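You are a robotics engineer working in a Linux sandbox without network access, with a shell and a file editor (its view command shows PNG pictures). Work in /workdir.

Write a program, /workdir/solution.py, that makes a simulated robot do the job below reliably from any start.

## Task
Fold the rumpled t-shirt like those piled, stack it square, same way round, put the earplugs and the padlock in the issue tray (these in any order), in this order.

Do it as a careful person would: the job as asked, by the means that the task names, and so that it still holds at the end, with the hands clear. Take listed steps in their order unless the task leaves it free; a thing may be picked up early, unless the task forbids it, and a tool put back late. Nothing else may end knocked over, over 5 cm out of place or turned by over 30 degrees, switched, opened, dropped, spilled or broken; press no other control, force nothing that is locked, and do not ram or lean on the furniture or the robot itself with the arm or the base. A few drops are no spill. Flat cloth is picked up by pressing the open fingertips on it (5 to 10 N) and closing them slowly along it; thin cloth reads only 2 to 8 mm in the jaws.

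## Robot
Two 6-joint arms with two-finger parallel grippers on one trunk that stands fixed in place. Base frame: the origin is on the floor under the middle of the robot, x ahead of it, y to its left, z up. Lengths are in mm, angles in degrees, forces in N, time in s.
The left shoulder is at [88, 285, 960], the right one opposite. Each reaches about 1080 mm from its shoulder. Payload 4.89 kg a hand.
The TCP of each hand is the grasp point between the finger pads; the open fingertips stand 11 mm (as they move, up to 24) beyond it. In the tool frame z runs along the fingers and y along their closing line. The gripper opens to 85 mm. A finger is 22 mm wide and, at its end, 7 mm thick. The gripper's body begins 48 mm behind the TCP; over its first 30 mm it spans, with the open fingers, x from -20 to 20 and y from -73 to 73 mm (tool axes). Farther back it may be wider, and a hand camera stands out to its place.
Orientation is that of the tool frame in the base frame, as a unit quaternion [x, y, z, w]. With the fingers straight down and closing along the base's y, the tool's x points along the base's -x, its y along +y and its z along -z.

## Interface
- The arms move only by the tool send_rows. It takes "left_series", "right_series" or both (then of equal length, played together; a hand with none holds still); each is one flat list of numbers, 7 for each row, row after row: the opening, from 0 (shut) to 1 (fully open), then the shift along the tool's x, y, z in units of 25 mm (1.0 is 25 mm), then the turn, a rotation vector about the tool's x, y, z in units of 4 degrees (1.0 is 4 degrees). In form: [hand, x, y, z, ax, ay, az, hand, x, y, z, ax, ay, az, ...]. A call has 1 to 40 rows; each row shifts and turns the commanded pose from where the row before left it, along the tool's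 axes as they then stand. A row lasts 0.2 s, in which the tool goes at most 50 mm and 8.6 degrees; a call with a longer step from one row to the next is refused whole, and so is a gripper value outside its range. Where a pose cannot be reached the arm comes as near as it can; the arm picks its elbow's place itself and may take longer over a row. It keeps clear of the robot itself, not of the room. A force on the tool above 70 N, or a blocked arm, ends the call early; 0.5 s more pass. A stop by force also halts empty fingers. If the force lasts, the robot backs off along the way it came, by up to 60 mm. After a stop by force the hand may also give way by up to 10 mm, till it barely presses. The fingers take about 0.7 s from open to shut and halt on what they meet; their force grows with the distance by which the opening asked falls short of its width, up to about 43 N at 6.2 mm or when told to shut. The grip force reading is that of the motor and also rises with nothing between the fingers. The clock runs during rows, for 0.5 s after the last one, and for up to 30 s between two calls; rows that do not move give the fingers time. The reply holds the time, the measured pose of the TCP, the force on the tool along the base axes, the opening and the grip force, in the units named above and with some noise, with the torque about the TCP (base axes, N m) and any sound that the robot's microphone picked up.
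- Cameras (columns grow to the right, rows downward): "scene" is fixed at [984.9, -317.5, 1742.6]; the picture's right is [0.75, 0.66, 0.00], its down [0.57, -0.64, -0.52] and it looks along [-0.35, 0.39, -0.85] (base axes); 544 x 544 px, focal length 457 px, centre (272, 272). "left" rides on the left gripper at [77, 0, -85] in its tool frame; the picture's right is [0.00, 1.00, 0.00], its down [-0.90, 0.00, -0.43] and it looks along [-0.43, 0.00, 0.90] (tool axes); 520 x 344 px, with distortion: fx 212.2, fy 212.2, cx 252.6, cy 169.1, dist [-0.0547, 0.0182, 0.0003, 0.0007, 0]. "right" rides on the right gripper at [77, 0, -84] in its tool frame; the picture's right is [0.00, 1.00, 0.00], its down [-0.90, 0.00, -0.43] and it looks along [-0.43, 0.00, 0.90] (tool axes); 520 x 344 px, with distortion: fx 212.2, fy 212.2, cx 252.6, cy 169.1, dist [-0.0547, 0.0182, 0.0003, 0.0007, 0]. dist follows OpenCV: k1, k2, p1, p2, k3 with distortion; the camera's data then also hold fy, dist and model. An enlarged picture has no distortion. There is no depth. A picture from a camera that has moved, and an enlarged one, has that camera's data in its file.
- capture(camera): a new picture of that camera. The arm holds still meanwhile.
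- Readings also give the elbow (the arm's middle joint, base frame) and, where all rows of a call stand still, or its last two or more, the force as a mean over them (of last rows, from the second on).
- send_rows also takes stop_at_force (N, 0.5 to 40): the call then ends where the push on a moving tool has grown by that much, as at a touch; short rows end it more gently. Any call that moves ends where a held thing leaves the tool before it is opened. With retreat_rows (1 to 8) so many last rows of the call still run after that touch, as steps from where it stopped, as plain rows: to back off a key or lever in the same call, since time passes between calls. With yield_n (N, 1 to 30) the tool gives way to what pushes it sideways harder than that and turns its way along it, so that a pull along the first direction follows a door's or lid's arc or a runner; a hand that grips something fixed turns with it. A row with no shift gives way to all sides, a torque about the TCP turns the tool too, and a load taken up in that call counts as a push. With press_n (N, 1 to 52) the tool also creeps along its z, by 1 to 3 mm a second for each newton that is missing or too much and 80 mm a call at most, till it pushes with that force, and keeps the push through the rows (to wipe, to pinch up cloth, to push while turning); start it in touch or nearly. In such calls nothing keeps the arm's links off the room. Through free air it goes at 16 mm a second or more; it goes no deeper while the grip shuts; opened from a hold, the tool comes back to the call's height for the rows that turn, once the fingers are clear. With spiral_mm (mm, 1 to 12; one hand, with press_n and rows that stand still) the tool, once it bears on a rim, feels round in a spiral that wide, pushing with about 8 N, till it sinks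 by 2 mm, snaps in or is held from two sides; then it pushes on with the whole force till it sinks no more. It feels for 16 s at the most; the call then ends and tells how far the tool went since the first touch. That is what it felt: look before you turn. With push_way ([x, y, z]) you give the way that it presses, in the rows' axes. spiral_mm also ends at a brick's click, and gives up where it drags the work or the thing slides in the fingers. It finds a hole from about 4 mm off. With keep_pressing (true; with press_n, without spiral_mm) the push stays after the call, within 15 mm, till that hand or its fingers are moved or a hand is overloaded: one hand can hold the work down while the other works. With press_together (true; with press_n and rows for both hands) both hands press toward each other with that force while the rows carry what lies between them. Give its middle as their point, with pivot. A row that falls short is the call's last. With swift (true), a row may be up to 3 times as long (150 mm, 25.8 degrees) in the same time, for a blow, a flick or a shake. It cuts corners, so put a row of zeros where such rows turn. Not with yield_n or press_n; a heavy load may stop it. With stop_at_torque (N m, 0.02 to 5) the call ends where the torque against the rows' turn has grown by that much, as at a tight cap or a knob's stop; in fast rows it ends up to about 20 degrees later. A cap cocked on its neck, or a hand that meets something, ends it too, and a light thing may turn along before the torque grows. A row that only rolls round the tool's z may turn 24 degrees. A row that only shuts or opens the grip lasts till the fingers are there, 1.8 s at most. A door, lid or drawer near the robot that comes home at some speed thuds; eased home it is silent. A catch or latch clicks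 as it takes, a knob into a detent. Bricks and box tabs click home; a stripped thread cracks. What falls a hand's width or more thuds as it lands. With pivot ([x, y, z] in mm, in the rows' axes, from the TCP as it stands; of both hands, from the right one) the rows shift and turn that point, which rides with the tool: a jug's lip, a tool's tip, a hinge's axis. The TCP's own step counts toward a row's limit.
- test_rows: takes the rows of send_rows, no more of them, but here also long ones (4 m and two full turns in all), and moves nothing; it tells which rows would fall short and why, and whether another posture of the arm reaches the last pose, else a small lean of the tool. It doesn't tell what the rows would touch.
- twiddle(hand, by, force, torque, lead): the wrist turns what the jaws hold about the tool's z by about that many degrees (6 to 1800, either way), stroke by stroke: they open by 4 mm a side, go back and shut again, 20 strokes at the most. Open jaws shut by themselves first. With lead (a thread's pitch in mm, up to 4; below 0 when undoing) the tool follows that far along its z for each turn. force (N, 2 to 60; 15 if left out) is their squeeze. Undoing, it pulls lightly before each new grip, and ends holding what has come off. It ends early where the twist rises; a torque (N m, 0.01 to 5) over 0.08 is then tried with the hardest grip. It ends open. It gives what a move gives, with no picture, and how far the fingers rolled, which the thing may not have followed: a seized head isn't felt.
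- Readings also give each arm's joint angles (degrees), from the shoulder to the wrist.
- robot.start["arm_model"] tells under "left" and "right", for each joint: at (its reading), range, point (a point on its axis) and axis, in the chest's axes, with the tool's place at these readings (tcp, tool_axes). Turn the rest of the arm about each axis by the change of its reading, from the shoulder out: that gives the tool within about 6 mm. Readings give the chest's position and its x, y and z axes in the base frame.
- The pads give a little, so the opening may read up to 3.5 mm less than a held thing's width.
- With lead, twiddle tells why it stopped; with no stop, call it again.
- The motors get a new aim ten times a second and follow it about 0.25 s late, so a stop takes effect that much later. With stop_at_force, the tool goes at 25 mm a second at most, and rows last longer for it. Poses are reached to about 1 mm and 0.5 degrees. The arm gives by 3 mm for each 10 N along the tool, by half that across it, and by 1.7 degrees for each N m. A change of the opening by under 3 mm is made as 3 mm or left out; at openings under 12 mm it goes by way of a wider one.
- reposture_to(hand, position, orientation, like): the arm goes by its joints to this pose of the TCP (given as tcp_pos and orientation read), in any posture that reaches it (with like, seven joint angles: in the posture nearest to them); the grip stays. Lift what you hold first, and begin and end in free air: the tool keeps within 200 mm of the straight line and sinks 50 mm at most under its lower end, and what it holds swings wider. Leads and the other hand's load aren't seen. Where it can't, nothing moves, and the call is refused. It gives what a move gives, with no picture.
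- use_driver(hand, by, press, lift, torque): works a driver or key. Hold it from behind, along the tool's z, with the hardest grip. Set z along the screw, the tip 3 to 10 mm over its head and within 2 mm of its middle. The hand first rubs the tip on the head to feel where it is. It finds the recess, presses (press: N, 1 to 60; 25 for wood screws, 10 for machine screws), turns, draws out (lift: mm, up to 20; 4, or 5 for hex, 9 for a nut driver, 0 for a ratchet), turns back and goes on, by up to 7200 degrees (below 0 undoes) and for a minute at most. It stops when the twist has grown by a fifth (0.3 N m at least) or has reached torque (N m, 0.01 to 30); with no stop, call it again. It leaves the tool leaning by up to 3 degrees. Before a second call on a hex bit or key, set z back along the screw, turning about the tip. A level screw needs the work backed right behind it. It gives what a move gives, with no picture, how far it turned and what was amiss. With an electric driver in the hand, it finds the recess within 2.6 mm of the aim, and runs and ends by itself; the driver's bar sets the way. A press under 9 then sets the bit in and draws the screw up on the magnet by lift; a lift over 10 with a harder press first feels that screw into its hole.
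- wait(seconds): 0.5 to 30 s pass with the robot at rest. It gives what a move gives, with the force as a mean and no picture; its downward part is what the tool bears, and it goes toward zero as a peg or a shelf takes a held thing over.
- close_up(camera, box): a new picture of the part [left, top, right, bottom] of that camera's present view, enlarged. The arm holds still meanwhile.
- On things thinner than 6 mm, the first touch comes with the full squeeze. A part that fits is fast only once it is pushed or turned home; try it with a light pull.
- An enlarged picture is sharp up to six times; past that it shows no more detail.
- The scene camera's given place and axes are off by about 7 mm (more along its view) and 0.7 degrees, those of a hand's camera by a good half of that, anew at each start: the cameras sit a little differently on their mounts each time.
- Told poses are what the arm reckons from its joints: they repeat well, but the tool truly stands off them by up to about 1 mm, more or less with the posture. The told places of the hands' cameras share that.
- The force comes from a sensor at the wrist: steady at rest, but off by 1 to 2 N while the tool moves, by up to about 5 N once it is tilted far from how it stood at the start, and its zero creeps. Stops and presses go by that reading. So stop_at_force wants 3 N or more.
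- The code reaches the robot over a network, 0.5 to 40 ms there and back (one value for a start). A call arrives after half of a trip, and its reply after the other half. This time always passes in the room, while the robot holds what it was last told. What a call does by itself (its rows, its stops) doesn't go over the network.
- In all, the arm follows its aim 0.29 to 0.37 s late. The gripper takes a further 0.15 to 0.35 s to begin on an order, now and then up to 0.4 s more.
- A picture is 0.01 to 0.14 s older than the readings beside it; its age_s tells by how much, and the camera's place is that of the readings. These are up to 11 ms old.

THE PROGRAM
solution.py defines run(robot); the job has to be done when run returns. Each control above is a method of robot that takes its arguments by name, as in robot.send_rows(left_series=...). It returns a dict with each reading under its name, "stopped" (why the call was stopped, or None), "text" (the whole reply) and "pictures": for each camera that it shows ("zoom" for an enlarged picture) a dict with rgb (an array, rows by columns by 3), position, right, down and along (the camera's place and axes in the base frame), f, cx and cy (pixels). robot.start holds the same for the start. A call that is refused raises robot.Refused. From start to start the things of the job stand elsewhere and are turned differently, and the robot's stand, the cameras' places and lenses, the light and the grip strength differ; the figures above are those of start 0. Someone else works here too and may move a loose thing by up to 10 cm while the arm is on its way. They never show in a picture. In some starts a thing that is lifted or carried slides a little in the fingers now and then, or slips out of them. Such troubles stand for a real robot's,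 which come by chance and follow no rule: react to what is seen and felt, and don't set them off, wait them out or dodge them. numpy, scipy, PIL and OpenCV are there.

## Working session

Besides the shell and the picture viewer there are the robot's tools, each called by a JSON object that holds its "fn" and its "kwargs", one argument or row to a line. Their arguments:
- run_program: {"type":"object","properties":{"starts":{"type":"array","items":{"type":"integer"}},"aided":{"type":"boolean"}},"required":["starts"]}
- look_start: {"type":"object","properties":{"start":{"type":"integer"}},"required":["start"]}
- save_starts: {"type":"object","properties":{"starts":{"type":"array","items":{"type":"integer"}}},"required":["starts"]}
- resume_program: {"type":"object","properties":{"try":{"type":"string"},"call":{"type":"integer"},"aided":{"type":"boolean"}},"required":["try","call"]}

Start 0 reads:
time: 0.0
left_tcp_pos: [628.0, 402.5, 1002.3]
left_orientation: [0.0, 1.0, 0.0, 0.0]
left_contact_force: [0.0, 0.0, 0.0]
left_torque: [0.0, 0.0, 0.0]
left_gripper_width: 85.2
left_gripper_force: 0.0
left_joint angles: [-11.9, 11.3, 0.0, 98.5, 109.8, 90.0, -11.9]
left_elbow: [143.0, 429.9, 1376.9]
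right_tcp_pos: [545.6, -128.6, 1045.9]
right_orientation: [0.0, 1.0, 0.0, 0.0]
right_contact_force: [0.0, 0.0, 0.0]
right_torque: [0.0, 0.0, 0.0]
right_gripper_width: 85.2
right_gripper_force: 0.0
right_joint angles: [17.3, 9.3, 0.0, 94.1, 103.5, 90.0, 17.3]
right_elbow: [124.0, -392.9, 1378.9]
chest position: [0.1, 0.0, 960.0]
chest axes: [[1.0, 0.0, 0.0], [0.0, 1.0, 0.0], [0.0, 0.0, 1.0]]
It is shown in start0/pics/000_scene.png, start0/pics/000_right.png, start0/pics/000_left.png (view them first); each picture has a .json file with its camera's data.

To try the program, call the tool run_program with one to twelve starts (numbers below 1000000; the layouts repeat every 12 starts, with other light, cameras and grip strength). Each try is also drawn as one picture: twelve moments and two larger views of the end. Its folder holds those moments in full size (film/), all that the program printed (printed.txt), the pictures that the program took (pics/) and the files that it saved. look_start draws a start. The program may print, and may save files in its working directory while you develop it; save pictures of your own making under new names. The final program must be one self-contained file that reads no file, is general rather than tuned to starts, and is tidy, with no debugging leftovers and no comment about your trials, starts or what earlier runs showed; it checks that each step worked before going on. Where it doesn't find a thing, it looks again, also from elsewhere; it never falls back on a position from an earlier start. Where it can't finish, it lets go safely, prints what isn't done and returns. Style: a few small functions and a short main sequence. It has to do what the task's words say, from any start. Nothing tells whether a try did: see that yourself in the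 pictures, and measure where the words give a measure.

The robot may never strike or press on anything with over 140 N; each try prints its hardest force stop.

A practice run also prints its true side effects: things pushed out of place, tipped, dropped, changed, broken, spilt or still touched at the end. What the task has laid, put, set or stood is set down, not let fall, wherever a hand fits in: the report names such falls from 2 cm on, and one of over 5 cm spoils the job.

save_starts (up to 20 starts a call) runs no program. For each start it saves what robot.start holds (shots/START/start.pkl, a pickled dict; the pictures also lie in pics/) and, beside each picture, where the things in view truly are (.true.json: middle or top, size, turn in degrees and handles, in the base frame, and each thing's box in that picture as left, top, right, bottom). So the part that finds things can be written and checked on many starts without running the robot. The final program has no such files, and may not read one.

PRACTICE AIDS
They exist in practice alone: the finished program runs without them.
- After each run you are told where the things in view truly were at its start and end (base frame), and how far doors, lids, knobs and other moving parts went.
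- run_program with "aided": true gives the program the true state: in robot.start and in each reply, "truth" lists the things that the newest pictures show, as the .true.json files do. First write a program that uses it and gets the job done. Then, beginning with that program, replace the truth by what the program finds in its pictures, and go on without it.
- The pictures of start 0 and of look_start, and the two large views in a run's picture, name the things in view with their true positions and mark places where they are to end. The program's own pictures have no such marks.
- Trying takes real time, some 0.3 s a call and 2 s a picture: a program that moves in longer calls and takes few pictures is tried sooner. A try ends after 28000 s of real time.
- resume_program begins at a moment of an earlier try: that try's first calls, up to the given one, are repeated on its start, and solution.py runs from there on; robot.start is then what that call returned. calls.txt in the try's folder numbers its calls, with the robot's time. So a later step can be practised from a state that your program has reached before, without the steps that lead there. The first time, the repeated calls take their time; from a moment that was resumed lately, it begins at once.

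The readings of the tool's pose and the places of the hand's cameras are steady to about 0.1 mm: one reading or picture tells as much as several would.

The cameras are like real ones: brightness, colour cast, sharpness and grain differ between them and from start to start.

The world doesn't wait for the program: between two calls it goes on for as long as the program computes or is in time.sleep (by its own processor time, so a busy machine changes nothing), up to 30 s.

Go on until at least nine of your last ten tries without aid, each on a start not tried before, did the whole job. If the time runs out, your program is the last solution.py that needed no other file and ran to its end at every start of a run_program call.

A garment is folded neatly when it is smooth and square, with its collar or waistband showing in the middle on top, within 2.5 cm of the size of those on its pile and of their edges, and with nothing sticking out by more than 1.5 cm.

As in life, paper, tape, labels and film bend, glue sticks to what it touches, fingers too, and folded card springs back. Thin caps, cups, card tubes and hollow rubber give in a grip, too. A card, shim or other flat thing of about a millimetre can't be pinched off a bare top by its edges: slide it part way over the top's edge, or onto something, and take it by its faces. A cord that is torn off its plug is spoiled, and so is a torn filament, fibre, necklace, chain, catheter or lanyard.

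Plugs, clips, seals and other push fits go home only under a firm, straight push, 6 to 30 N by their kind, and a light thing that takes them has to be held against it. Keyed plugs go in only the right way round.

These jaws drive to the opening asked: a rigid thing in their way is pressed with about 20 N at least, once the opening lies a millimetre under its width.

```bash
cd /workdir; ls -laR . | head -50; cat start0/pics/*.json; nproc; free -g; python3 -c "import cv2, numpy, scipy; print(cv2.__version__, numpy.__version__, scipy.__version__)"; pip list 2>/dev/null | head -80
```

```text
.:
total 16
drwxr-xr-x  4 agent agent 4096 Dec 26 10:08 .
drwxr-xr-x 22 root  root  4096 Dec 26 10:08 ..
drwxr-xr-x  2 agent agent 4096 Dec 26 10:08 pics
drwxr-xr-x  3 agent agent 4096 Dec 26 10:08 start0

./pics:
total 8
drwxr-xr-x 2 agent agent 4096 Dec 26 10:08 .
drwxr-xr-x 4 agent agent 4096 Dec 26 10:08 ..

./start0:
total 12
drwxr-xr-x 3 agent agent 4096 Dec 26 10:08 .
drwxr-xr-x 4 agent agent 4096 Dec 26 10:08 ..
drwxr-xr-x 2 agent agent 4096 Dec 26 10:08 pics

./start0/pics:
total 864
drwxr-xr-x 2 agent agent   4096 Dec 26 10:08 .
drwxr-xr-x 3 agent agent   4096 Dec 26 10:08 ..
-rw-r--r-- 1 agent agent    269 Jan  1  1970 000_left.json
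-rw-r--r-- 1 agent agent 222771 Jan  1  1970 000_left.png
-rw-r--r-- 1 agent agent    271 Jan  1  1970 000_right.json
-rw-r--r-- 1 agent agent 223018 Jan  1  1970 000_right.png
-rw-r--r-- 1 agent agent    194 Jan  1  1970 000_scene.json
-rw-r--r-- 1 agent agent 410944 Jan  1  1970 000_scene.png
{"position": [551.1, 401.3, 1086.7], "right": [-0.001, 1.0, -0.0005], "down": [0.9031, 0.0011, 0.4295], "along": [0.4295, -0.0, -0.9031], "f": 212.2, "cx": 252.6, "cy": 169.1, "fy": 212.2, "dist": [-0.0547, 0.0182, 0.0003, 0.0007, 0], "model": "radial", "age_s": 0.025}{"position": [468.1, -128.2, 1131.0], "right": [-0.0006, 1.0, -0.0002], "down": [0.903, 0.0006, 0.4296], "along": [0.4296, 0.0001, -0.903], "f": 212.2, "cx": 252.6, "cy": 169.1, "fy": 212.2, "dist": [-0.0547, 0.0182, 0.0003, 0.0007, 0], "model": "radial", "age_s": 0.025}{"position": [984.9, -317.5, 1742.6], "right": [0.747, 0.6648, 0.0], "down": [0.5667, -0.6368, -0.5229], "along": [-0.3476, 0.3906, -0.8524], "f": 456.8, "cx": 272.0, "cy": 272.0, "age_s": 0.03}2
               total        used        free      shared  buff/cache   available
Mem:               3           0           3           0           0           3
Swap:              0           0           0
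4.12.0 2.3.5 1.16.1
```

View /workdir/start0/pics/000_scene.png

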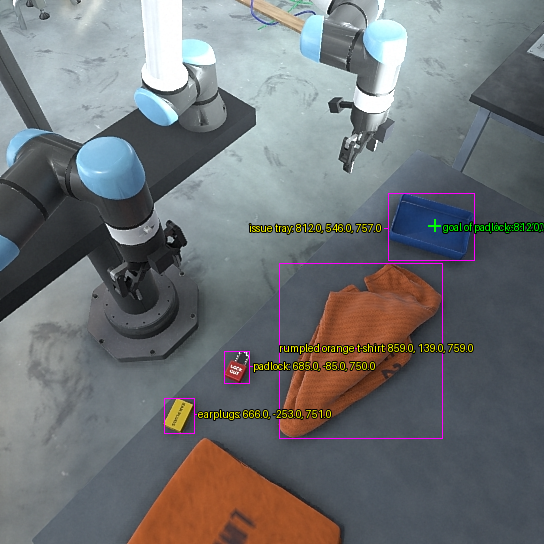

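View /workdir/start0/pics/000_left.png

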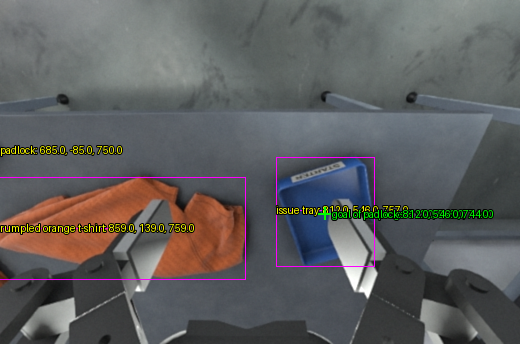

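View /workdir/start0/pics/000_right.png

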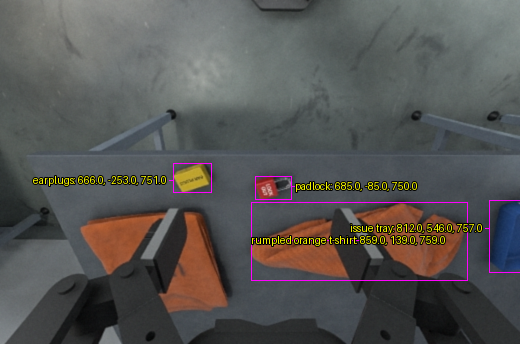

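{"fn": "save_starts", "kwargs": {
  "starts": [0,1,2,3,4,5,6,7,8,9,10,11]
}}

```text
shots/0: start.pkl, pics/000_scene.true.json, pics/000_right.true.json, pics/000_left.true.json
shots/1: start.pkl, pics/000_scene.true.json, pics/000_right.true.json, pics/000_left.true.json
shots/2: start.pkl, pics/000_scene.true.json, pics/000_right.true.json, pics/000_left.true.json
shots/3: start.pkl, pics/000_scene.true.json, pics/000_right.true.json, pics/000_left.true.json
shots/4: start.pkl, pics/000_scene.true.json, pics/000_right.true.json, pics/000_left.true.json
shots/5: start.pkl, pics/000_scene.true.json, pics/000_right.true.json, pics/000_left.true.json
shots/6: start.pkl, pics/000_scene.true.json, pics/000_right.true.json, pics/000_left.true.json
shots/7: start.pkl, pics/000_scene.true.json, pics/000_right.true.json, pics/000_left.true.json
shots/8: start.pkl, pics/000_scene.true.json, pics/000_right.true.json, pics/000_left.true.json
shots/9: start.pkl, pics/000_scene.true.json, pics/000_right.true.json, pics/000_left.true.json
shots/10: start.pkl, pics/000_scene.true.json, pics/000_right.true.json, pics/000_left.true.json
shots/11: start.pkl, pics/000_scene.true.json, pics/000_right.true.json, pics/000_left.true.json
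```

```bash
cd /workdir; ls -R shots/0; for f in shots/0/pics/*.true.json; do echo $f; cat $f; echo; done; python3 -c "
import pickle
d=pickle.load(open('shots/0/start.pkl','rb'))
for k,v in d.items():
    if k=='pictures':
        for c,p in v.items(): print(c,{a:(b.shape if hasattr(b,'shape') and a=='rgb' else b) for a,b in p.items()})
    else: print(k,repr(v))
"
python3 -c "
from PIL import Image
for name,cols in (('scene',4),('left',3),('right',3)):
    ims=[Image.open(f'shots/{i}/pics/000_{name}.png') for i in range(12)]
    w,h=ims[0].size
    rows=(12+cols-1)//cols
    M=Image.new('RGB',(w*cols,h*rows))
    for i,im in enumerate(ims): M.paste(im,((i%cols)*w,(i//cols)*h))
    M.save(f'pics/all_{name}.png')
"
```

```text
shots/0:
pics
start.pkl

shots/0/pics:
000_left.json
000_left.png
000_left.true.json
000_right.json
000_right.png
000_right.true.json
000_scene.json
000_scene.png
000_scene.true.json
shots/0/pics/000_left.true.json
{"time_s": 0.0, "things": [{"name": "rumpled orange t-shirt", "centre": [859.0, 139.0, 759.0], "corners": [[944.0, 380.0, 748.0], [797.0, 382.0, 749.0], [842.0, -127.0, 754.0], [895.0, -108.0, 762.0]], "top_z": 804.0, "own_corners": [[758.0, 264.0, 743.0], [861.0, 79.0, 755.0], [821.0, 199.0, 741.0], [827.0, 369.0, 741.0]], "lies_open": 0.26, "neck": [894.0, 227.0, 742.0], "box": [-8, 177, 245, 279]}, {"name": "earplugs", "centre": [666.0, -253.0, 751.0], "size": [60.0, 40.0, 22.0], "yaw": -71.0, "tilt": 0, "foot_top_z": [740.0, 762.0]}, {"name": "issue tray", "top": [812.0, 546.0, 744.0], "size": [144.0, 194.0], "yaw": -70.0}, {"name": "padlock", "centre": [685.0, -85.0, 750.0], "size": [40.0, 74.0, 20.0], "yaw": 17.0, "tilt": 0, "foot_top_z": [740.0, 760.0], "box": [-15, 143, -4, 163]}, {"name": "issue tray", "centre": [812.0, 546.0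, 757.0], "size": [150.0, 200.0, 35.0], "yaw": -70.0, "tilt": 0, "foot_top_z": [740.0, 775.0], "box": [276, 157, 374, 266]}]}
shots/0/pics/000_right.true.json
{"time_s": 0.0, "things": [{"name": "rumpled orange t-shirt", "centre": [859.0, 139.0, 759.0], "corners": [[944.0, 380.0, 748.0], [797.0, 382.0, 749.0], [842.0, -127.0, 754.0], [895.0, -108.0, 762.0]], "top_z": 804.0, "own_corners": [[758.0, 264.0, 743.0], [861.0, 79.0, 755.0], [821.0, 199.0, 741.0], [827.0, 369.0, 741.0]], "lies_open": 0.26, "neck": [894.0, 227.0, 742.0], "box": [251, 202, 467, 280]}, {"name": "earplugs", "centre": [666.0, -253.0, 751.0], "size": [60.0, 40.0, 22.0], "yaw": -71.0, "tilt": 0, "foot_top_z": [740.0, 762.0], "box": [173, 163, 211, 192]}, {"name": "issue tray", "top": [812.0, 546.0, 744.0], "size": [144.0, 194.0], "yaw": -70.0}, {"name": "padlock", "centre": [685.0, -85.0, 750.0], "size": [40.0, 74.0, 20.0], "yaw": 17.0, "tilt": 0, "foot_top_z": [740.0, 760.0], "box": [255, 176, 291, 199]}, {"name": "issue tray", "centre": [812.0, 546.0, 757.0], "size": [150.0, 200.0, 35.0], "yaw": -70.0, "tilt": 0, "foot_top_z": [740.0, 775.0], "box": [489, 200, 522, 272]}]}
shots/0/pics/000_scene.true.json
{"time_s": 0.0, "things": [{"name": "rumpled orange t-shirt", "centre": [859.0, 139.0, 759.0], "corners": [[944.0, 380.0, 748.0], [797.0, 382.0, 749.0], [842.0, -127.0, 754.0], [895.0, -108.0, 762.0]], "top_z": 804.0, "own_corners": [[758.0, 264.0, 743.0], [861.0, 79.0, 755.0], [821.0, 199.0, 741.0], [827.0, 369.0, 741.0]], "lies_open": 0.26, "neck": [894.0, 227.0, 742.0], "box": [279, 263, 442, 438]}, {"name": "earplugs", "centre": [666.0, -253.0, 751.0], "size": [60.0, 40.0, 22.0], "yaw": -71.0, "tilt": 0, "foot_top_z": [740.0, 762.0], "box": [164, 398, 194, 433]}, {"name": "issue tray", "top": [812.0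, 546.0, 744.0], "size": [144.0, 194.0], "yaw": -70.0}, {"name": "padlock", "centre": [685.0, -85.0, 750.0], "size": [40.0, 74.0, 20.0], "yaw": 17.0, "tilt": 0, "foot_top_z": [740.0, 760.0], "box": [224, 351, 249, 383]}, {"name": "issue tray", "centre": [812.0, 546.0, 757.0], "size": [150.0, 200.0, 35.0], "yaw": -70.0, "tilt": 0, "foot_top_z": [740.0, 775.0], "box": [388, 193, 474, 260]}]}
stopped None
text 'time: 0.0\nleft_tcp_pos: [628.0, 402.5, 1002.3]\nleft_orientation: [0.0, 1.0, 0.0, 0.0]\nleft_contact_force: [0.0, 0.0, 0.0]\nleft_torque: [0.0, 0.0, 0.0]\nleft_gripper_width: 85.2\nleft_gripper_force: 0.0\nleft_joint angles: [-11.9, 11.3, 0.0, 98.5, 109.8, 90.0, -11.9]\nleft_elbow: [143.0, 429.9, 1376.9]\nright_tcp_pos: [545.6, -128.6, 1045.9]\nright_orientation: [0.0, 1.0, 0.0, 0.0]\nright_contact_force: [0.0, 0.0, 0.0]\nright_torque: [0.0, 0.0, 0.0]\nright_gripper_width: 85.2\nright_gripper_force: 0.0\nright_joint angles: [17.3, 9.3, 0.0, 94.1, 103.5, 90.0, 17.3]\nright_elbow: [124.0, -392.9, 1378.9]\nchest position: [0.1, 0.0, 960.0]\nchest axes: [[1.0, 0.0, 0.0], [0.0, 1.0, 0.0], [0.0, 0.0, 1.0]]'
time 0.0
left_tcp_pos [628.0, 402.5, 1002.3]
left_orientation [0.0, 1.0, 0.0, 0.0]
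left_contact_force [0.0, 0.0, 0.0]
left_torque [0.0, 0.0, 0.0]
left_gripper_width 85.2
left_gripper_force 0.0
left_joint angles [-11.9, 11.3, 0.0, 98.5, 109.8, 90.0, -11.9]
left_elbow [143.0, 429.9, 1376.9]
right_tcp_pos [545.6, -128.6, 1045.9]
right_orientation [0.0, 1.0, 0.0, 0.0]
right_contact_force [0.0, 0.0, 0.0]
right_torque [0.0, 0.0, 0.0]
right_gripper_width 85.2
right_gripper_force 0.0
right_joint angles [17.3, 9.3, 0.0, 94.1, 103.5, 90.0, 17.3]
right_elbow [124.0, -392.9, 1378.9]
chest position [0.1, 0.0, 960.0]
chest axes [[1.0, 0.0, 0.0], [0.0, 1.0, 0.0], [0.0, 0.0, 1.0]]
scene {'position': array([ 984.9, -317.5, 1742.6]), 'right': array([0.747 , 0.6648, 0.    ]), 'down': array([ 0.5667, -0.6368, -0.5229]), 'along': array([-0.3476,  0.3906, -0.8524]), 'f': 456.8, 'cx': 272.0, 'cy': 272.0, 'age_s': 0.03, 'rgb': (544, 544, 3)}
right {'position': array([ 468.1, -128.2, 1131. ]), 'right': array([-6.e-04,  1.e+00, -2.e-04]), 'down': array([9.030e-01, 6.000e-04, 4.296e-01]), 'along': array([ 4.296e-01,  1.000e-04, -9.030e-01]), 'f': 212.2, 'cx': 252.6, 'cy': 169.1, 'fy': 212.2, 'dist': array([-0.0547,  0.0182,  0.0003,  0.0007,  0.    ]), 'model': 'radial', 'age_s': 0.025, 'rgb': (344, 520, 3)}
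left {'position': array([ 551.1,  401.3, 1086.7]), 'right': array([-1.e-03,  1.e+00, -5.e-04]), 'down': array([0.9031, 0.0011, 0.4295]), 'along': array([ 0.4295, -0.    , -0.9031]), 'f': 212.2, 'cx': 252.6, 'cy': 169.1, 'fy': 212.2, 'dist': array([-0.0547,  0.0182,  0.0003,  0.0007,  0.    ]), 'model': 'radial', 'age_s': 0.025, 'rgb': (344, 520, 3)}
arm_model {'left': {'at': [-11.87, 11.28, 0.0, 98.49, 109.78, 89.99, -11.86], 'range': [[-170.0, 170.0], [-95.0, 112.0], [0.0, 0.0], [2.0, 164.0], [-66.0, 273.0], [-170.0, 170.0], [-175.0, 175.0]], 'point': [[60.0, 420.0, 0.0], [88.4, 284.9, 0.0], [88.4, 284.9, 0.0], [142.8, 430.2, 416.8], [503.8, 506.1, 284.2], [529.9, 381.8, 284.2], [627.8, 402.4, 184.2]], 'axis': [[0.0, 0.0, -1.0], [-0.2056, 0.9786, 0.0], [0.0, 0.0, 0.0], [-0.2056, 0.9786, 0.0], [0.2056, -0.9786, 0.0], [0.9786, 0.2056, 0.0002], [-0.0002, 0.0001, 1.0]], 'slides': [False, False, False, False, False, False, False], 'tcp': [627.8, 402.4, 42.2], 'tool_axes': [[-1.0, -0.0001, -0.0002], [-0.0001, 1.0, -0.0001], [0.0002, -0.0001, -1.0]]}, 'right': {'at': [17.28, 9.35, 0.0, 94.14, 103.53, 89.99, 17.3], 'range': [[-170.0, 170.0], [-95.0, 112.0], [0.0, 0.0], [2.0, 164.0], [-66.0, 273.0], [-170.0, 170.0], [-175.0, 175.0]], 'point': [[60.0, -420.0, 0.0], [19.0, -288.2, 0.0], [19.0, -288.2, 0.0], [123.8, -392.8, 419.4], [487.8, -279.6, 327.9], [450.1, -158.3, 327.9], [545.6, -128.5, 228.0]], 'axis': [[0.0, 0.0, 1.0], [-0.2971, 0.9548, 0.0], [0.0, 0.0, 0.0], [-0.2971, 0.9548, 0.0], [0.2971, -0.9548, 0.0], [-0.9548, -0.2971, -0.0008], [0.0007, 0.0004, -1.0]], 'slides': [False, False, False, False, False, False, False], 'tcp': [545.7, -128.5, 85.9], 'tool_axes': [[-1.0, 0.0002, -0.0007], [0.0002, 1.0, 0.0004], [0.0007, 0.0004, -1.0]]}}
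```

View /workdir/pics/all_scene.png

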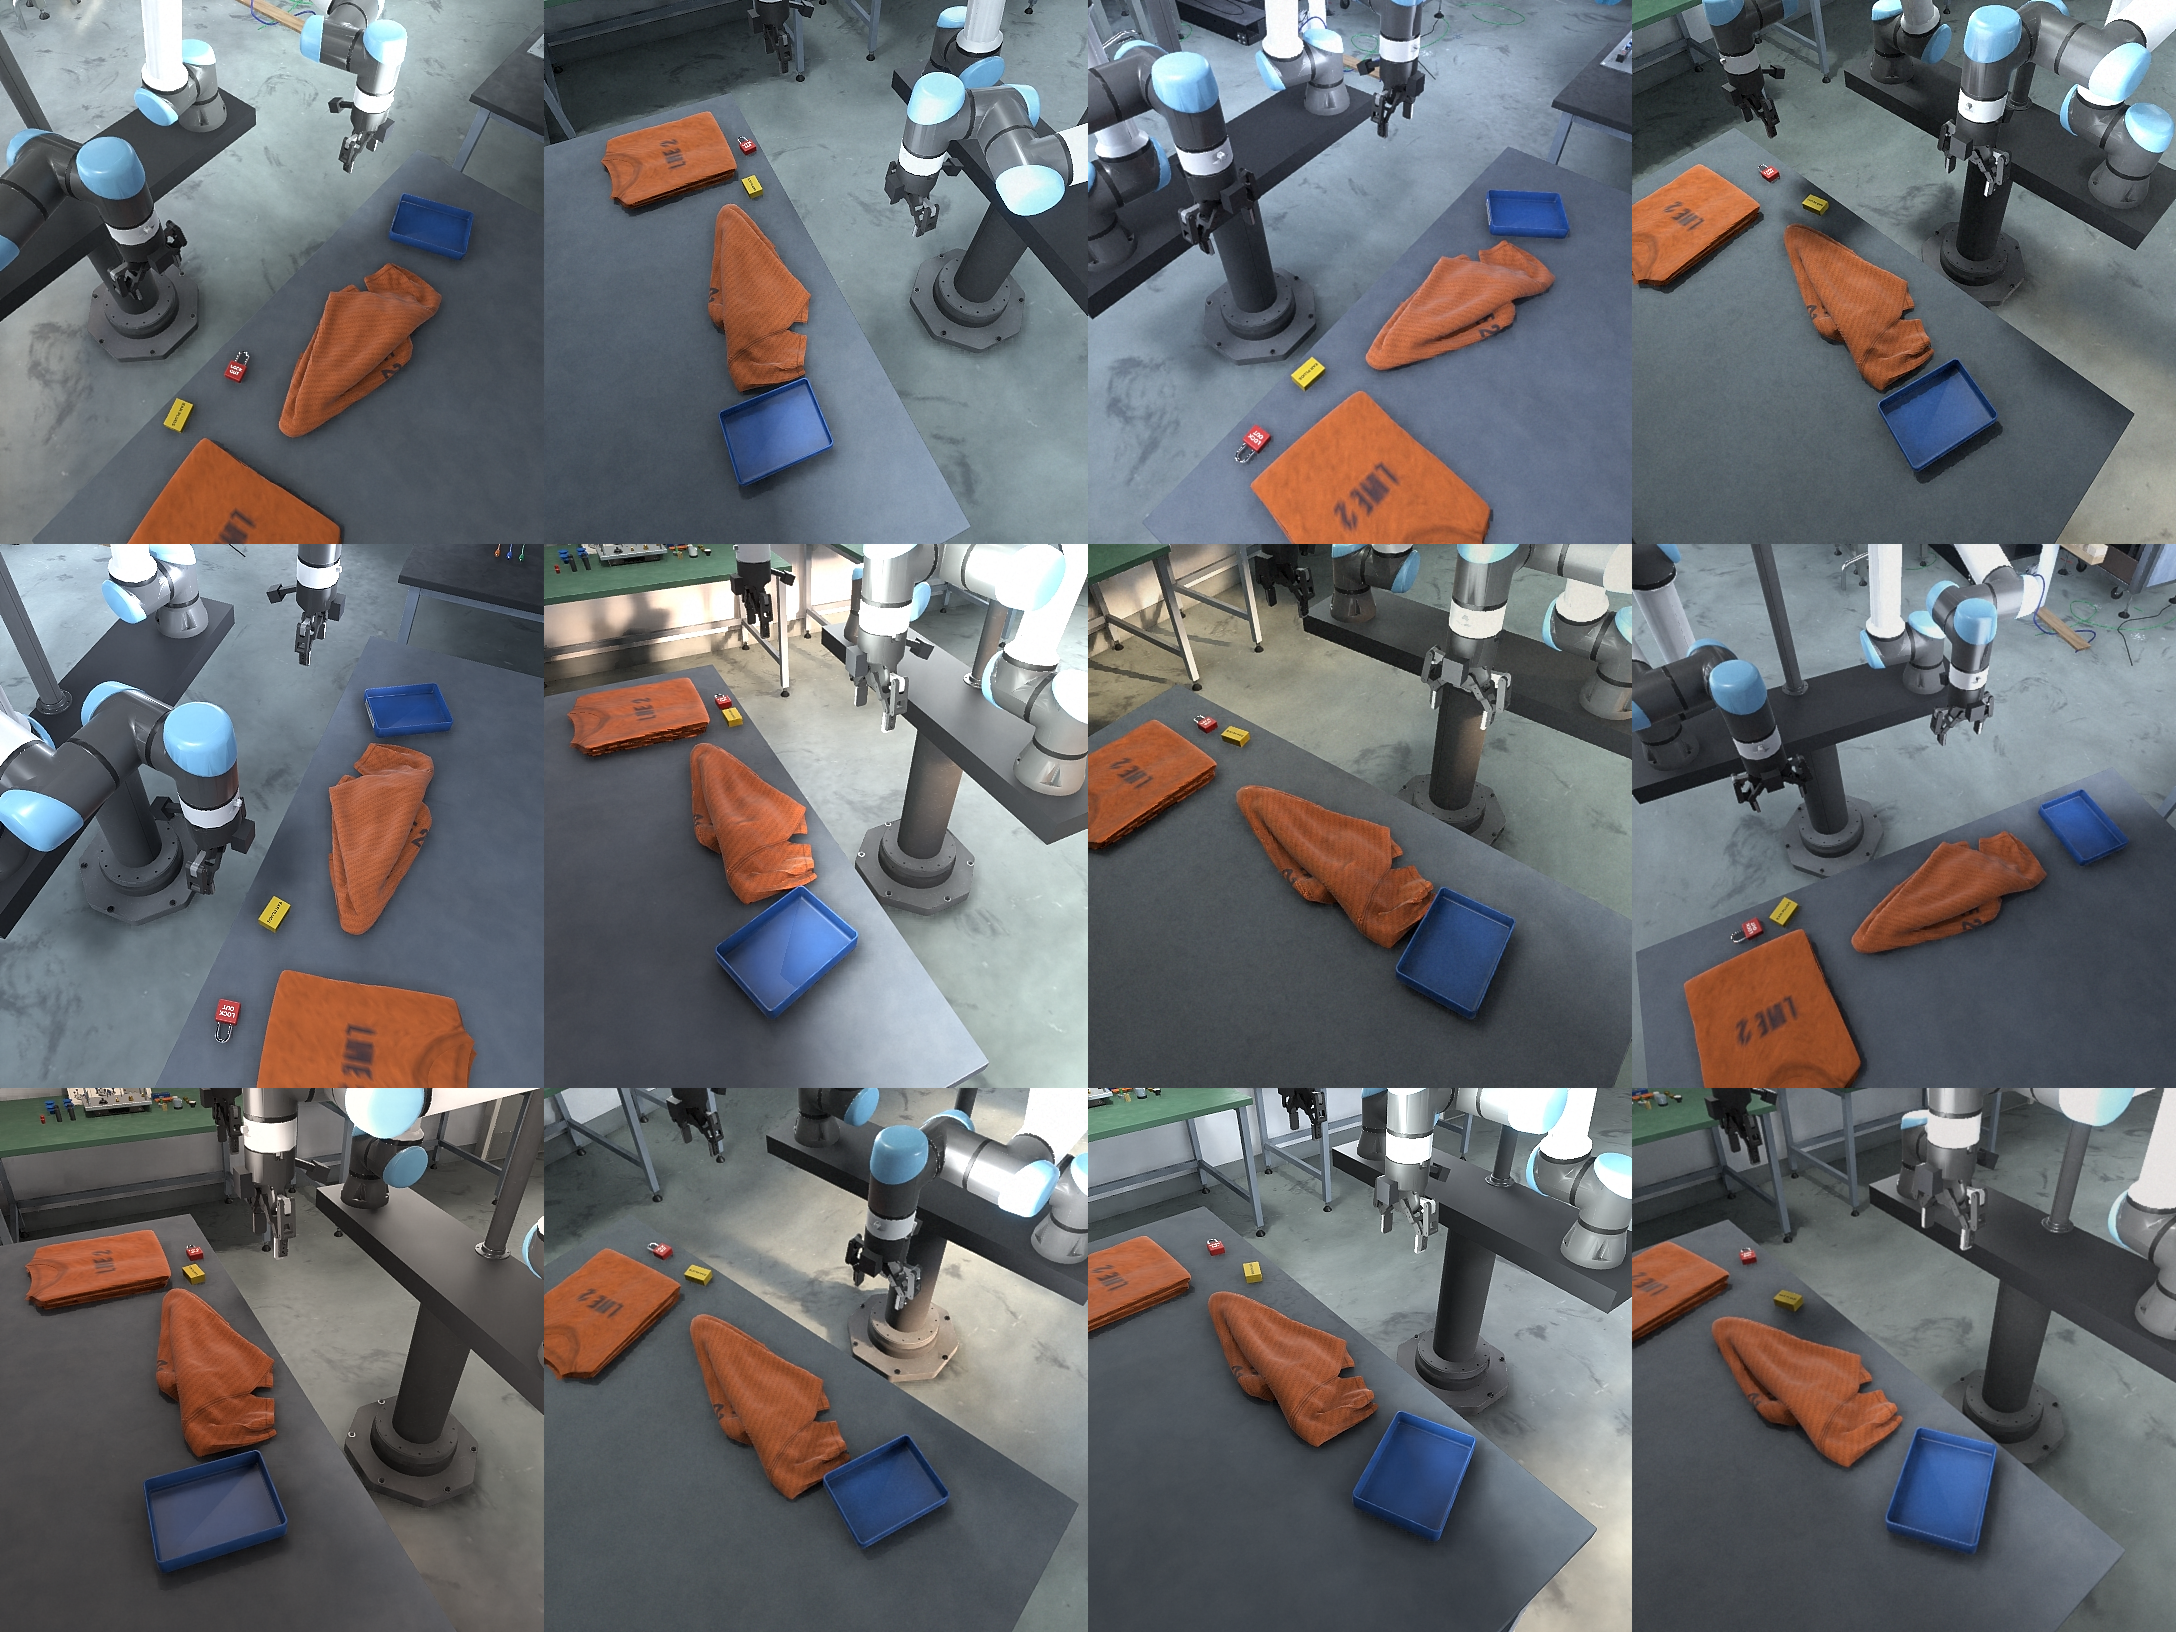

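```bash
cd /workdir; python3 -c "
import json,pickle
for i in range(12):
    d=pickle.load(open(f'shots/{i}/start.pkl','rb'))
    print('---',i,d['left_tcp_pos'],d['right_tcp_pos'],d['left_orientation'],d['chest position'],d['pictures']['scene']['position'],d['pictures']['scene']['f'],d['pictures']['left']['f'])
    seen=set()
    for c in ('scene','left','right'):
        for t in json.load(open(f'shots/{i}/pics/000_{c}.true.json'))['things']:
            t.pop('box',None)
            s=json.dumps(t)
            if s not in seen: seen.add(s); print(s)
"
```

```text
--- 0 [628.0, 402.5, 1002.3] [545.6, -128.6, 1045.9] [0.0, 1.0, 0.0, 0.0] [0.1, 0.0, 960.0] [ 984.9 -317.5 1742.6] 456.8 212.2
{"name": "rumpled orange t-shirt", "centre": [859.0, 139.0, 759.0], "corners": [[944.0, 380.0, 748.0], [797.0, 382.0, 749.0], [842.0, -127.0, 754.0], [895.0, -108.0, 762.0]], "top_z": 804.0, "own_corners": [[758.0, 264.0, 743.0], [861.0, 79.0, 755.0], [821.0, 199.0, 741.0], [827.0, 369.0, 741.0]], "lies_open": 0.26, "neck": [894.0, 227.0, 742.0]}
{"name": "earplugs", "centre": [666.0, -253.0, 751.0], "size": [60.0, 40.0, 22.0], "yaw": -71.0, "tilt": 0, "foot_top_z": [740.0, 762.0]}
{"name": "issue tray", "top": [812.0, 546.0, 744.0], "size": [144.0, 194.0], "yaw": -70.0}
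{"name": "padlock", "centre": [685.0, -85.0, 750.0], "size": [40.0, 74.0, 20.0], "yaw": 17.0, "tilt": 0, "foot_top_z": [740.0, 760.0]}
{"name": "issue tray", "centre": [812.0, 546.0, 757.0], "size": [150.0, 200.0, 35.0], "yaw": -70.0, "tilt": 0, "foot_top_z": [740.0, 775.0]}
--- 1 [548.2, 115.5, 1004.0] [615.5, -399.7, 1055.8] [0.0, 1.0, 0.0, 0.0] [0.0, -0.1, 959.9] [ 949.7  564.2 1713.9] 451.2 212.2
{"name": "rumpled orange t-shirt", "centre": [867.0, 0.0, 759.0], "corners": [[836.0, 248.0, 749.0], [817.0, -262.0, 754.0], [856.0, -266.0, 753.0], [982.0, 229.0, 748.0]], "top_z": 804.0, "own_corners": [[783.0, 136.0, 743.0], [863.0, -60.0, 755.0], [837.0, 64.0, 741.0], [865.0, 232.0, 741.0]], "lies_open": 0.25, "neck": [913.0, 83.0, 742.0]}
{"name": "earplugs", "centre": [752.0, -313.0, 751.0], "size": [60.0, 40.0, 22.0], "yaw": -88.0, "tilt": 0, "foot_top_z": [740.0, 762.0]}
{"name": "issue tray", "top": [941.0, 336.0, 744.0], "size": [144.0, 194.0], "yaw": -92.0}
{"name": "padlock", "centre": [712.0, -486.0, 750.0], "size": [40.0, 74.0, 20.0], "yaw": -170.0, "tilt": 0, "foot_top_z": [740.0, 760.0]}
{"name": "folded orange t-shirt", "centre": [944.0, -511.0, 769.0], "size": [286.0, 372.0, 20.0], "yaw": -90.0, "tilt": 0, "foot_top_z": [760.0, 779.0]}
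--- 2 [553.2, 89.3, 1081.5] [519.9, -360.1, 1081.7] [0.0, 1.0, 0.0, 0.0] [0.1, -0.2, 960.2] [1067.5 -691.6 1670.3] 495.3 212.2
{"name": "rumpled orange t-shirt", "centre": [821.0, 0.0, 759.0], "corners": [[824.0, 250.0, 749.0], [736.0, -253.0, 754.0], [792.0, -249.0, 762.0], [965.0, 211.0, 748.0]], "top_z": 804.0, "own_corners": [[756.0, 146.0, 743.0], [808.0, -59.0, 755.0], [800.0, 68.0, 741.0], [850.0, 230.0, 741.0]], "lies_open": 0.26, "neck": [877.0, 75.0, 742.0]}
{"name": "earplugs", "centre": [664.0, -359.0, 751.0], "size": [60.0, 40.0, 22.0], "yaw": -95.0, "tilt": 0, "foot_top_z": [740.0, 762.0]}
{"name": "issue tray", "top": [810.0, 367.0, 744.0], "size": [144.0, 194.0], "yaw": -57.0}
{"name": "padlock", "centre": [679.0, -541.0, 750.0], "size": [40.0, 74.0, 20.0], "yaw": -178.0, "tilt": 0, "foot_top_z": [740.0, 760.0]}
--- 3 [557.3, 255.6, 1078.6] [674.2, -274.0, 996.3] [0.0, 1.0, 0.0, 0.0] [-0.1, -0.2, 960.0] [1128.8  601.8 1683.1] 457.9 212.2
{"name": "rumpled orange t-shirt", "centre": [771.0, 103.0, 759.0], "corners": [[748.0, 352.0, 749.0], [712.0, -158.0, 754.0], [768.0, -147.0, 762.0], [892.0, 328.0, 748.0]], "top_z": 804.0, "own_corners": [[691.0, 241.0, 743.0], [764.0, 43.0, 755.0], [743.0, 168.0, 741.0], [776.0, 335.0, 741.0]], "lies_open": 0.26, "neck": [819.0, 184.0, 742.0]}
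{"name": "earplugs", "centre": [630.0, -181.0, 751.0], "size": [60.0, 40.0, 22.0], "yaw": -77.0, "tilt": 0, "foot_top_z": [740.0, 762.0]}
{"name": "issue tray", "top": [852.0, 445.0, 744.0], "size": [144.0, 194.0], "yaw": -107.0}
{"name": "padlock", "centre": [636.0, -393.0, 750.0], "size": [40.0, 74.0, 20.0], "yaw": -179.0, "tilt": 0, "foot_top_z": [740.0, 760.0]}
{"name": "folded orange t-shirt", "centre": [925.0, -392.0, 769.0], "size": [286.0, 372.0, 20.0], "yaw": -86.0, "tilt": 0, "foot_top_z": [760.0, 779.0]}
{"name": "folded orange t-shirt", "centre": [941.0, -395.0, 749.0], "size": [286.0, 372.0, 20.0], "yaw": -89.0, "tilt": 0, "foot_top_z": [736.0, 762.0]}
--- 4 [540.4, 149.0, 1046.9] [580.8, -375.9, 1037.2] [0.0, 1.0, 0.0, 0.0] [-0.0, 0.0, 960.1] [ 799.7 -704.9 1723.9] 522.4 212.2
{"name": "rumpled orange t-shirt", "centre": [777.0, -17.0, 759.0], "corners": [[844.0, 229.0, 748.0], [698.0, 220.0, 749.0], [779.0, -284.0, 754.0], [823.0, -272.0, 763.0]], "top_z": 804.0, "own_corners": [[667.0, 100.0, 743.0], [784.0, -77.0, 755.0], [735.0, 40.0, 741.0], [729.0, 210.0, 741.0]], "lies_open": 0.26, "neck": [805.0, 73.0, 742.0]}
{"name": "earplugs", "centre": [643.0, -306.0, 751.0], "size": [60.0, 40.0, 22.0], "yaw": -99.0, "tilt": 0, "foot_top_z": [740.0, 762.0]}
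{"name": "issue tray", "top": [751.0, 359.0, 744.0], "size": [144.0, 194.0], "yaw": -60.0}
{"name": "padlock", "centre": [640.0, -533.0, 750.0], "size": [40.0, 74.0, 20.0], "yaw": -169.0, "tilt": 0, "foot_top_z": [740.0, 760.0]}
{"name": "issue tray", "centre": [751.0, 359.0, 757.0], "size": [150.0, 200.0, 35.0], "yaw": -60.0, "tilt": 0, "foot_top_z": [740.0, 775.0]}
{"name": "folded orange t-shirt", "centre": [897.0, -508.0, 769.0], "size": [286.0, 372.0, 20.0], "yaw": -79.0, "tilt": 0, "foot_top_z": [760.0, 779.0]}
--- 5 [514.8, 360.9, 1044.2] [544.9, -130.0, 1017.3] [0.0, 1.0, 0.0, 0.002] [0.0, 0.1, 960.2] [ 926.5  973.7 1481. ] 482.7 212.2
{"name": "rumpled orange t-shirt", "centre": [726.0, 194.0, 759.0], "corners": [[801.0, 438.0, 748.0], [654.0, 433.0, 749.0], [721.0, -73.0, 754.0], [773.0, -52.0, 762.0]], "top_z": 804.0, "own_corners": [[620.0, 313.0, 743.0], [732.0, 133.0, 755.0], [686.0, 252.0, 741.0], [685.0, 422.0, 741.0]], "lies_open": 0.26, "neck": [757.0, 283.0, 742.0]}
{"name": "earplugs", "centre": [621.0, -187.0, 751.0], "size": [60.0, 40.0, 22.0], "yaw": -90.0, "tilt": 0, "foot_top_z": [740.0, 762.0]}
{"name": "issue tray", "top": [769.0, 557.0, 744.0], "size": [144.0, 194.0], "yaw": -72.0}
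{"name": "padlock", "centre": [619.0, -295.0, 750.0], "size": [40.0, 74.0, 20.0], "yaw": -178.0, "tilt": 0, "foot_top_z": [740.0, 760.0]}
{"name": "folded orange t-shirt", "centre": [860.0, -294.0, 769.0], "size": [286.0, 372.0, 20.0], "yaw": -92.0, "tilt": 0, "foot_top_z": [760.0, 779.0]}
{"name": "issue tray", "centre": [769.0, 557.0, 757.0], "size": [150.0, 200.0, 35.0], "yaw": -72.0, "tilt": 0, "foot_top_z": [740.0, 775.0]}
{"name": "folded orange t-shirt", "centre": [877.0, -305.0, 749.0], "size": [286.0, 372.0, 20.0], "yaw": -95.0, "tilt": 0, "foot_top_z": [736.0, 762.0]}
--- 6 [672.8, 286.7, 1083.2] [557.3, -208.8, 1075.5] [0.0, 1.0, 0.0, 0.0] [0.1, 0.1, 960.0] [1304.8  565.3 1592.4] 503.5 212.2
{"name": "rumpled orange t-shirt", "centre": [846.0, 115.0, 759.0], "corners": [[947.0, 349.0, 748.0], [800.0, 359.0, 750.0], [811.0, -150.0, 754.0], [865.0, -135.0, 762.0]], "top_z": 804.0, "own_corners": [[754.0, 246.0, 743.0], [844.0, 54.0, 755.0], [812.0, 177.0, 741.0], [830.0, 346.0, 741.0]], "lies_open": 0.26, "neck": [886.0, 200.0, 742.0]}
{"name": "earplugs", "centre": [697.0, -318.0, 751.0], "size": [60.0, 40.0, 22.0], "yaw": -79.0, "tilt": 0, "foot_top_z": [740.0, 762.0]}
{"name": "issue tray", "top": [881.0, 445.0, 744.0], "size": [144.0, 194.0], "yaw": -83.0}
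{"name": "padlock", "centre": [707.0, -433.0, 750.0], "size": [40.0, 74.0, 20.0], "yaw": 176.0, "tilt": 0, "foot_top_z": [740.0, 760.0]}
{"name": "issue tray", "centre": [881.0, 445.0, 757.0], "size": [150.0, 200.0, 35.0], "yaw": -83.0, "tilt": 0, "foot_top_z": [740.0, 775.0]}
--- 7 [566.7, 251.9, 1042.6] [585.2, -176.5, 1048.0] [0.0, 1.0, 0.0, 0.0] [0.1, 0.0, 960.0] [1192.6 -171.1 1747.8] 435.1 212.2
{"name": "rumpled orange t-shirt", "centre": [792.0, 136.0, 759.0], "corners": [[850.0, 385.0, 748.0], [704.0, 370.0, 749.0], [805.0, -131.0, 754.0], [855.0, -106.0, 762.0]], "top_z": 804.0, "own_corners": [[678.0, 249.0, 743.0], [802.0, 76.0, 755.0], [748.0, 191.0, 741.0], [736.0, 361.0, 741.0]], "lies_open": 0.25, "neck": [817.0, 227.0, 742.0]}
{"name": "earplugs", "centre": [675.0, -257.0, 751.0], "size": [60.0, 40.0, 22.0], "yaw": 127.0, "tilt": 0, "foot_top_z": [740.0, 762.0]}
{"name": "issue tray", "top": [770.0, 555.0, 744.0], "size": [144.0, 194.0], "yaw": -90.0}
{"name": "padlock", "centre": [686.0, -355.0, 750.0], "size": [40.0, 74.0, 20.0], "yaw": -174.0, "tilt": 0, "foot_top_z": [740.0, 760.0]}
--- 8 [621.7, 178.2, 1063.0] [540.5, -287.6, 1066.4] [0.0, 1.0, 0.0, 0.0] [0.0, 0.1, 960.2] [ 902.5  866.9 1455.4] 494.7 212.2
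{"name": "rumpled orange t-shirt", "centre": [728.0, 80.0, 759.0], "corners": [[814.0, 321.0, 748.0], [667.0, 323.0, 749.0], [709.0, -186.0, 754.0], [763.0, -168.0, 762.0]], "top_z": 804.0, "own_corners": [[628.0, 205.0, 743.0], [730.0, 20.0, 755.0], [690.0, 140.0, 741.0], [698.0, 311.0, 741.0]], "lies_open": 0.25, "neck": [763.0, 168.0, 742.0]}
{"name": "earplugs", "centre": [663.0, -265.0, 751.0], "size": [60.0, 40.0, 22.0], "yaw": -82.0, "tilt": 0, "foot_top_z": [740.0, 762.0]}
{"name": "issue tray", "top": [820.0, 431.0, 744.0], "size": [144.0, 194.0], "yaw": -93.0}
{"name": "padlock", "centre": [632.0, -387.0, 750.0], "size": [40.0, 74.0, 20.0], "yaw": -178.0, "tilt": 0, "foot_top_z": [740.0, 760.0]}
--- 9 [689.2, 252.1, 1019.1] [593.7, -328.9, 1046.4] [0.0, 1.0, 0.0, 0.0] [0.2, -0.1, 960.0] [1247.9  561.6 1680.9] 491.4 212.2
{"name": "rumpled orange t-shirt", "centre": [886.0, 98.0, 759.0], "corners": [[881.0, 348.0, 749.0], [810.0, -158.0, 754.0], [848.0, -165.0, 753.0], [1024.0, 314.0, 748.0]], "top_z": 804.0, "own_corners": [[816.0, 242.0, 743.0], [876.0, 39.0, 755.0], [863.0, 165.0, 741.0], [908.0, 330.0, 741.0]], "lies_open": 0.25, "neck": [940.0, 176.0, 742.0]}
{"name": "earplugs", "centre": [723.0, -282.0, 751.0], "size": [60.0, 40.0, 22.0], "yaw": -74.0, "tilt": 0, "foot_top_z": [740.0, 762.0]}
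{"name": "issue tray", "top": [895.0, 442.0, 744.0], "size": [144.0, 194.0], "yaw": -113.0}
{"name": "padlock", "centre": [725.0, -446.0, 750.0], "size": [40.0, 74.0, 20.0], "yaw": -173.0, "tilt": 0, "foot_top_z": [740.0, 760.0]}
{"name": "issue tray", "centre": [895.0, 442.0, 757.0], "size": [150.0, 200.0, 35.0], "yaw": -113.0, "tilt": 0, "foot_top_z": [740.0, 775.0]}
--- 10 [625.9, 317.6, 1003.7] [549.2, -112.6, 1062.0] [0.0, 1.0, 0.0, 0.0] [-0.1, -0.0, 959.9] [1205.4  917.5 1484.7] 498.7 212.2
{"name": "rumpled orange t-shirt", "centre": [855.0, 205.0, 759.0], "corners": [[931.0, 449.0, 748.0], [784.0, 444.0, 749.0], [849.0, -62.0, 754.0], [901.0, -42.0, 762.0]], "top_z": 804.0, "own_corners": [[749.0, 325.0, 743.0], [860.0, 144.0, 755.0], [815.0, 263.0, 741.0], [814.0, 433.0, 741.0]], "lies_open": 0.26, "neck": [887.0, 294.0, 742.0]}
{"name": "earplugs", "centre": [745.0, -109.0, 751.0], "size": [60.0, 40.0, 22.0], "yaw": -113.0, "tilt": 0, "foot_top_z": [740.0, 762.0]}
{"name": "issue tray", "top": [832.0, 600.0, 744.0], "size": [144.0, 194.0], "yaw": -64.0}
{"name": "padlock", "centre": [762.0, -294.0, 750.0], "size": [40.0, 74.0, 20.0], "yaw": 169.0, "tilt": 0, "foot_top_z": [740.0, 760.0]}
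{"name": "issue tray", "centre": [832.0, 600.0, 757.0], "size": [150.0, 200.0, 35.0], "yaw": -64.0, "tilt": 0, "foot_top_z": [740.0, 775.0]}
--- 11 [533.1, 170.3, 1083.4] [624.3, -377.0, 1072.2] [0.001, 1.0, 0.001, 0.0] [0.1, -0.0, 959.9] [1071.8  704.3 1512.5] 498.5 212.2
{"name": "rumpled orange t-shirt", "centre": [774.0, -9.0, 759.0], "corners": [[820.0, 243.0, 748.0], [674.0, 221.0, 749.0], [801.0, -274.0, 754.0], [850.0, -247.0, 762.0]], "top_z": 804.0, "own_corners": [[655.0, 98.0, 743.0], [787.0, -68.0, 755.0], [727.0, 44.0, 741.0], [706.0, 213.0, 741.0]], "lies_open": 0.26, "neck": [795.0, 84.0, 742.0]}
{"name": "earplugs", "centre": [649.0, -249.0, 751.0], "size": [60.0, 40.0, 22.0], "yaw": 115.0, "tilt": 0, "foot_top_z": [740.0, 762.0]}
{"name": "issue tray", "top": [721.0, 385.0, 744.0], "size": [144.0, 194.0], "yaw": -57.0}
{"name": "padlock", "centre": [628.0, -511.0, 750.0], "size": [40.0, 74.0, 20.0], "yaw": 164.0, "tilt": 0, "foot_top_z": [740.0, 760.0]}
{"name": "folded orange t-shirt", "centre": [916.0, -507.0, 769.0], "size": [286.0, 372.0, 20.0], "yaw": -77.0, "tilt": 0, "foot_top_z": [760.0, 779.0]}
{"name": "issue tray", "centre": [721.0, 385.0, 757.0], "size": [150.0, 200.0, 35.0], "yaw": -57.0, "tilt": 0, "foot_top_z": [740.0, 775.0]}
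```

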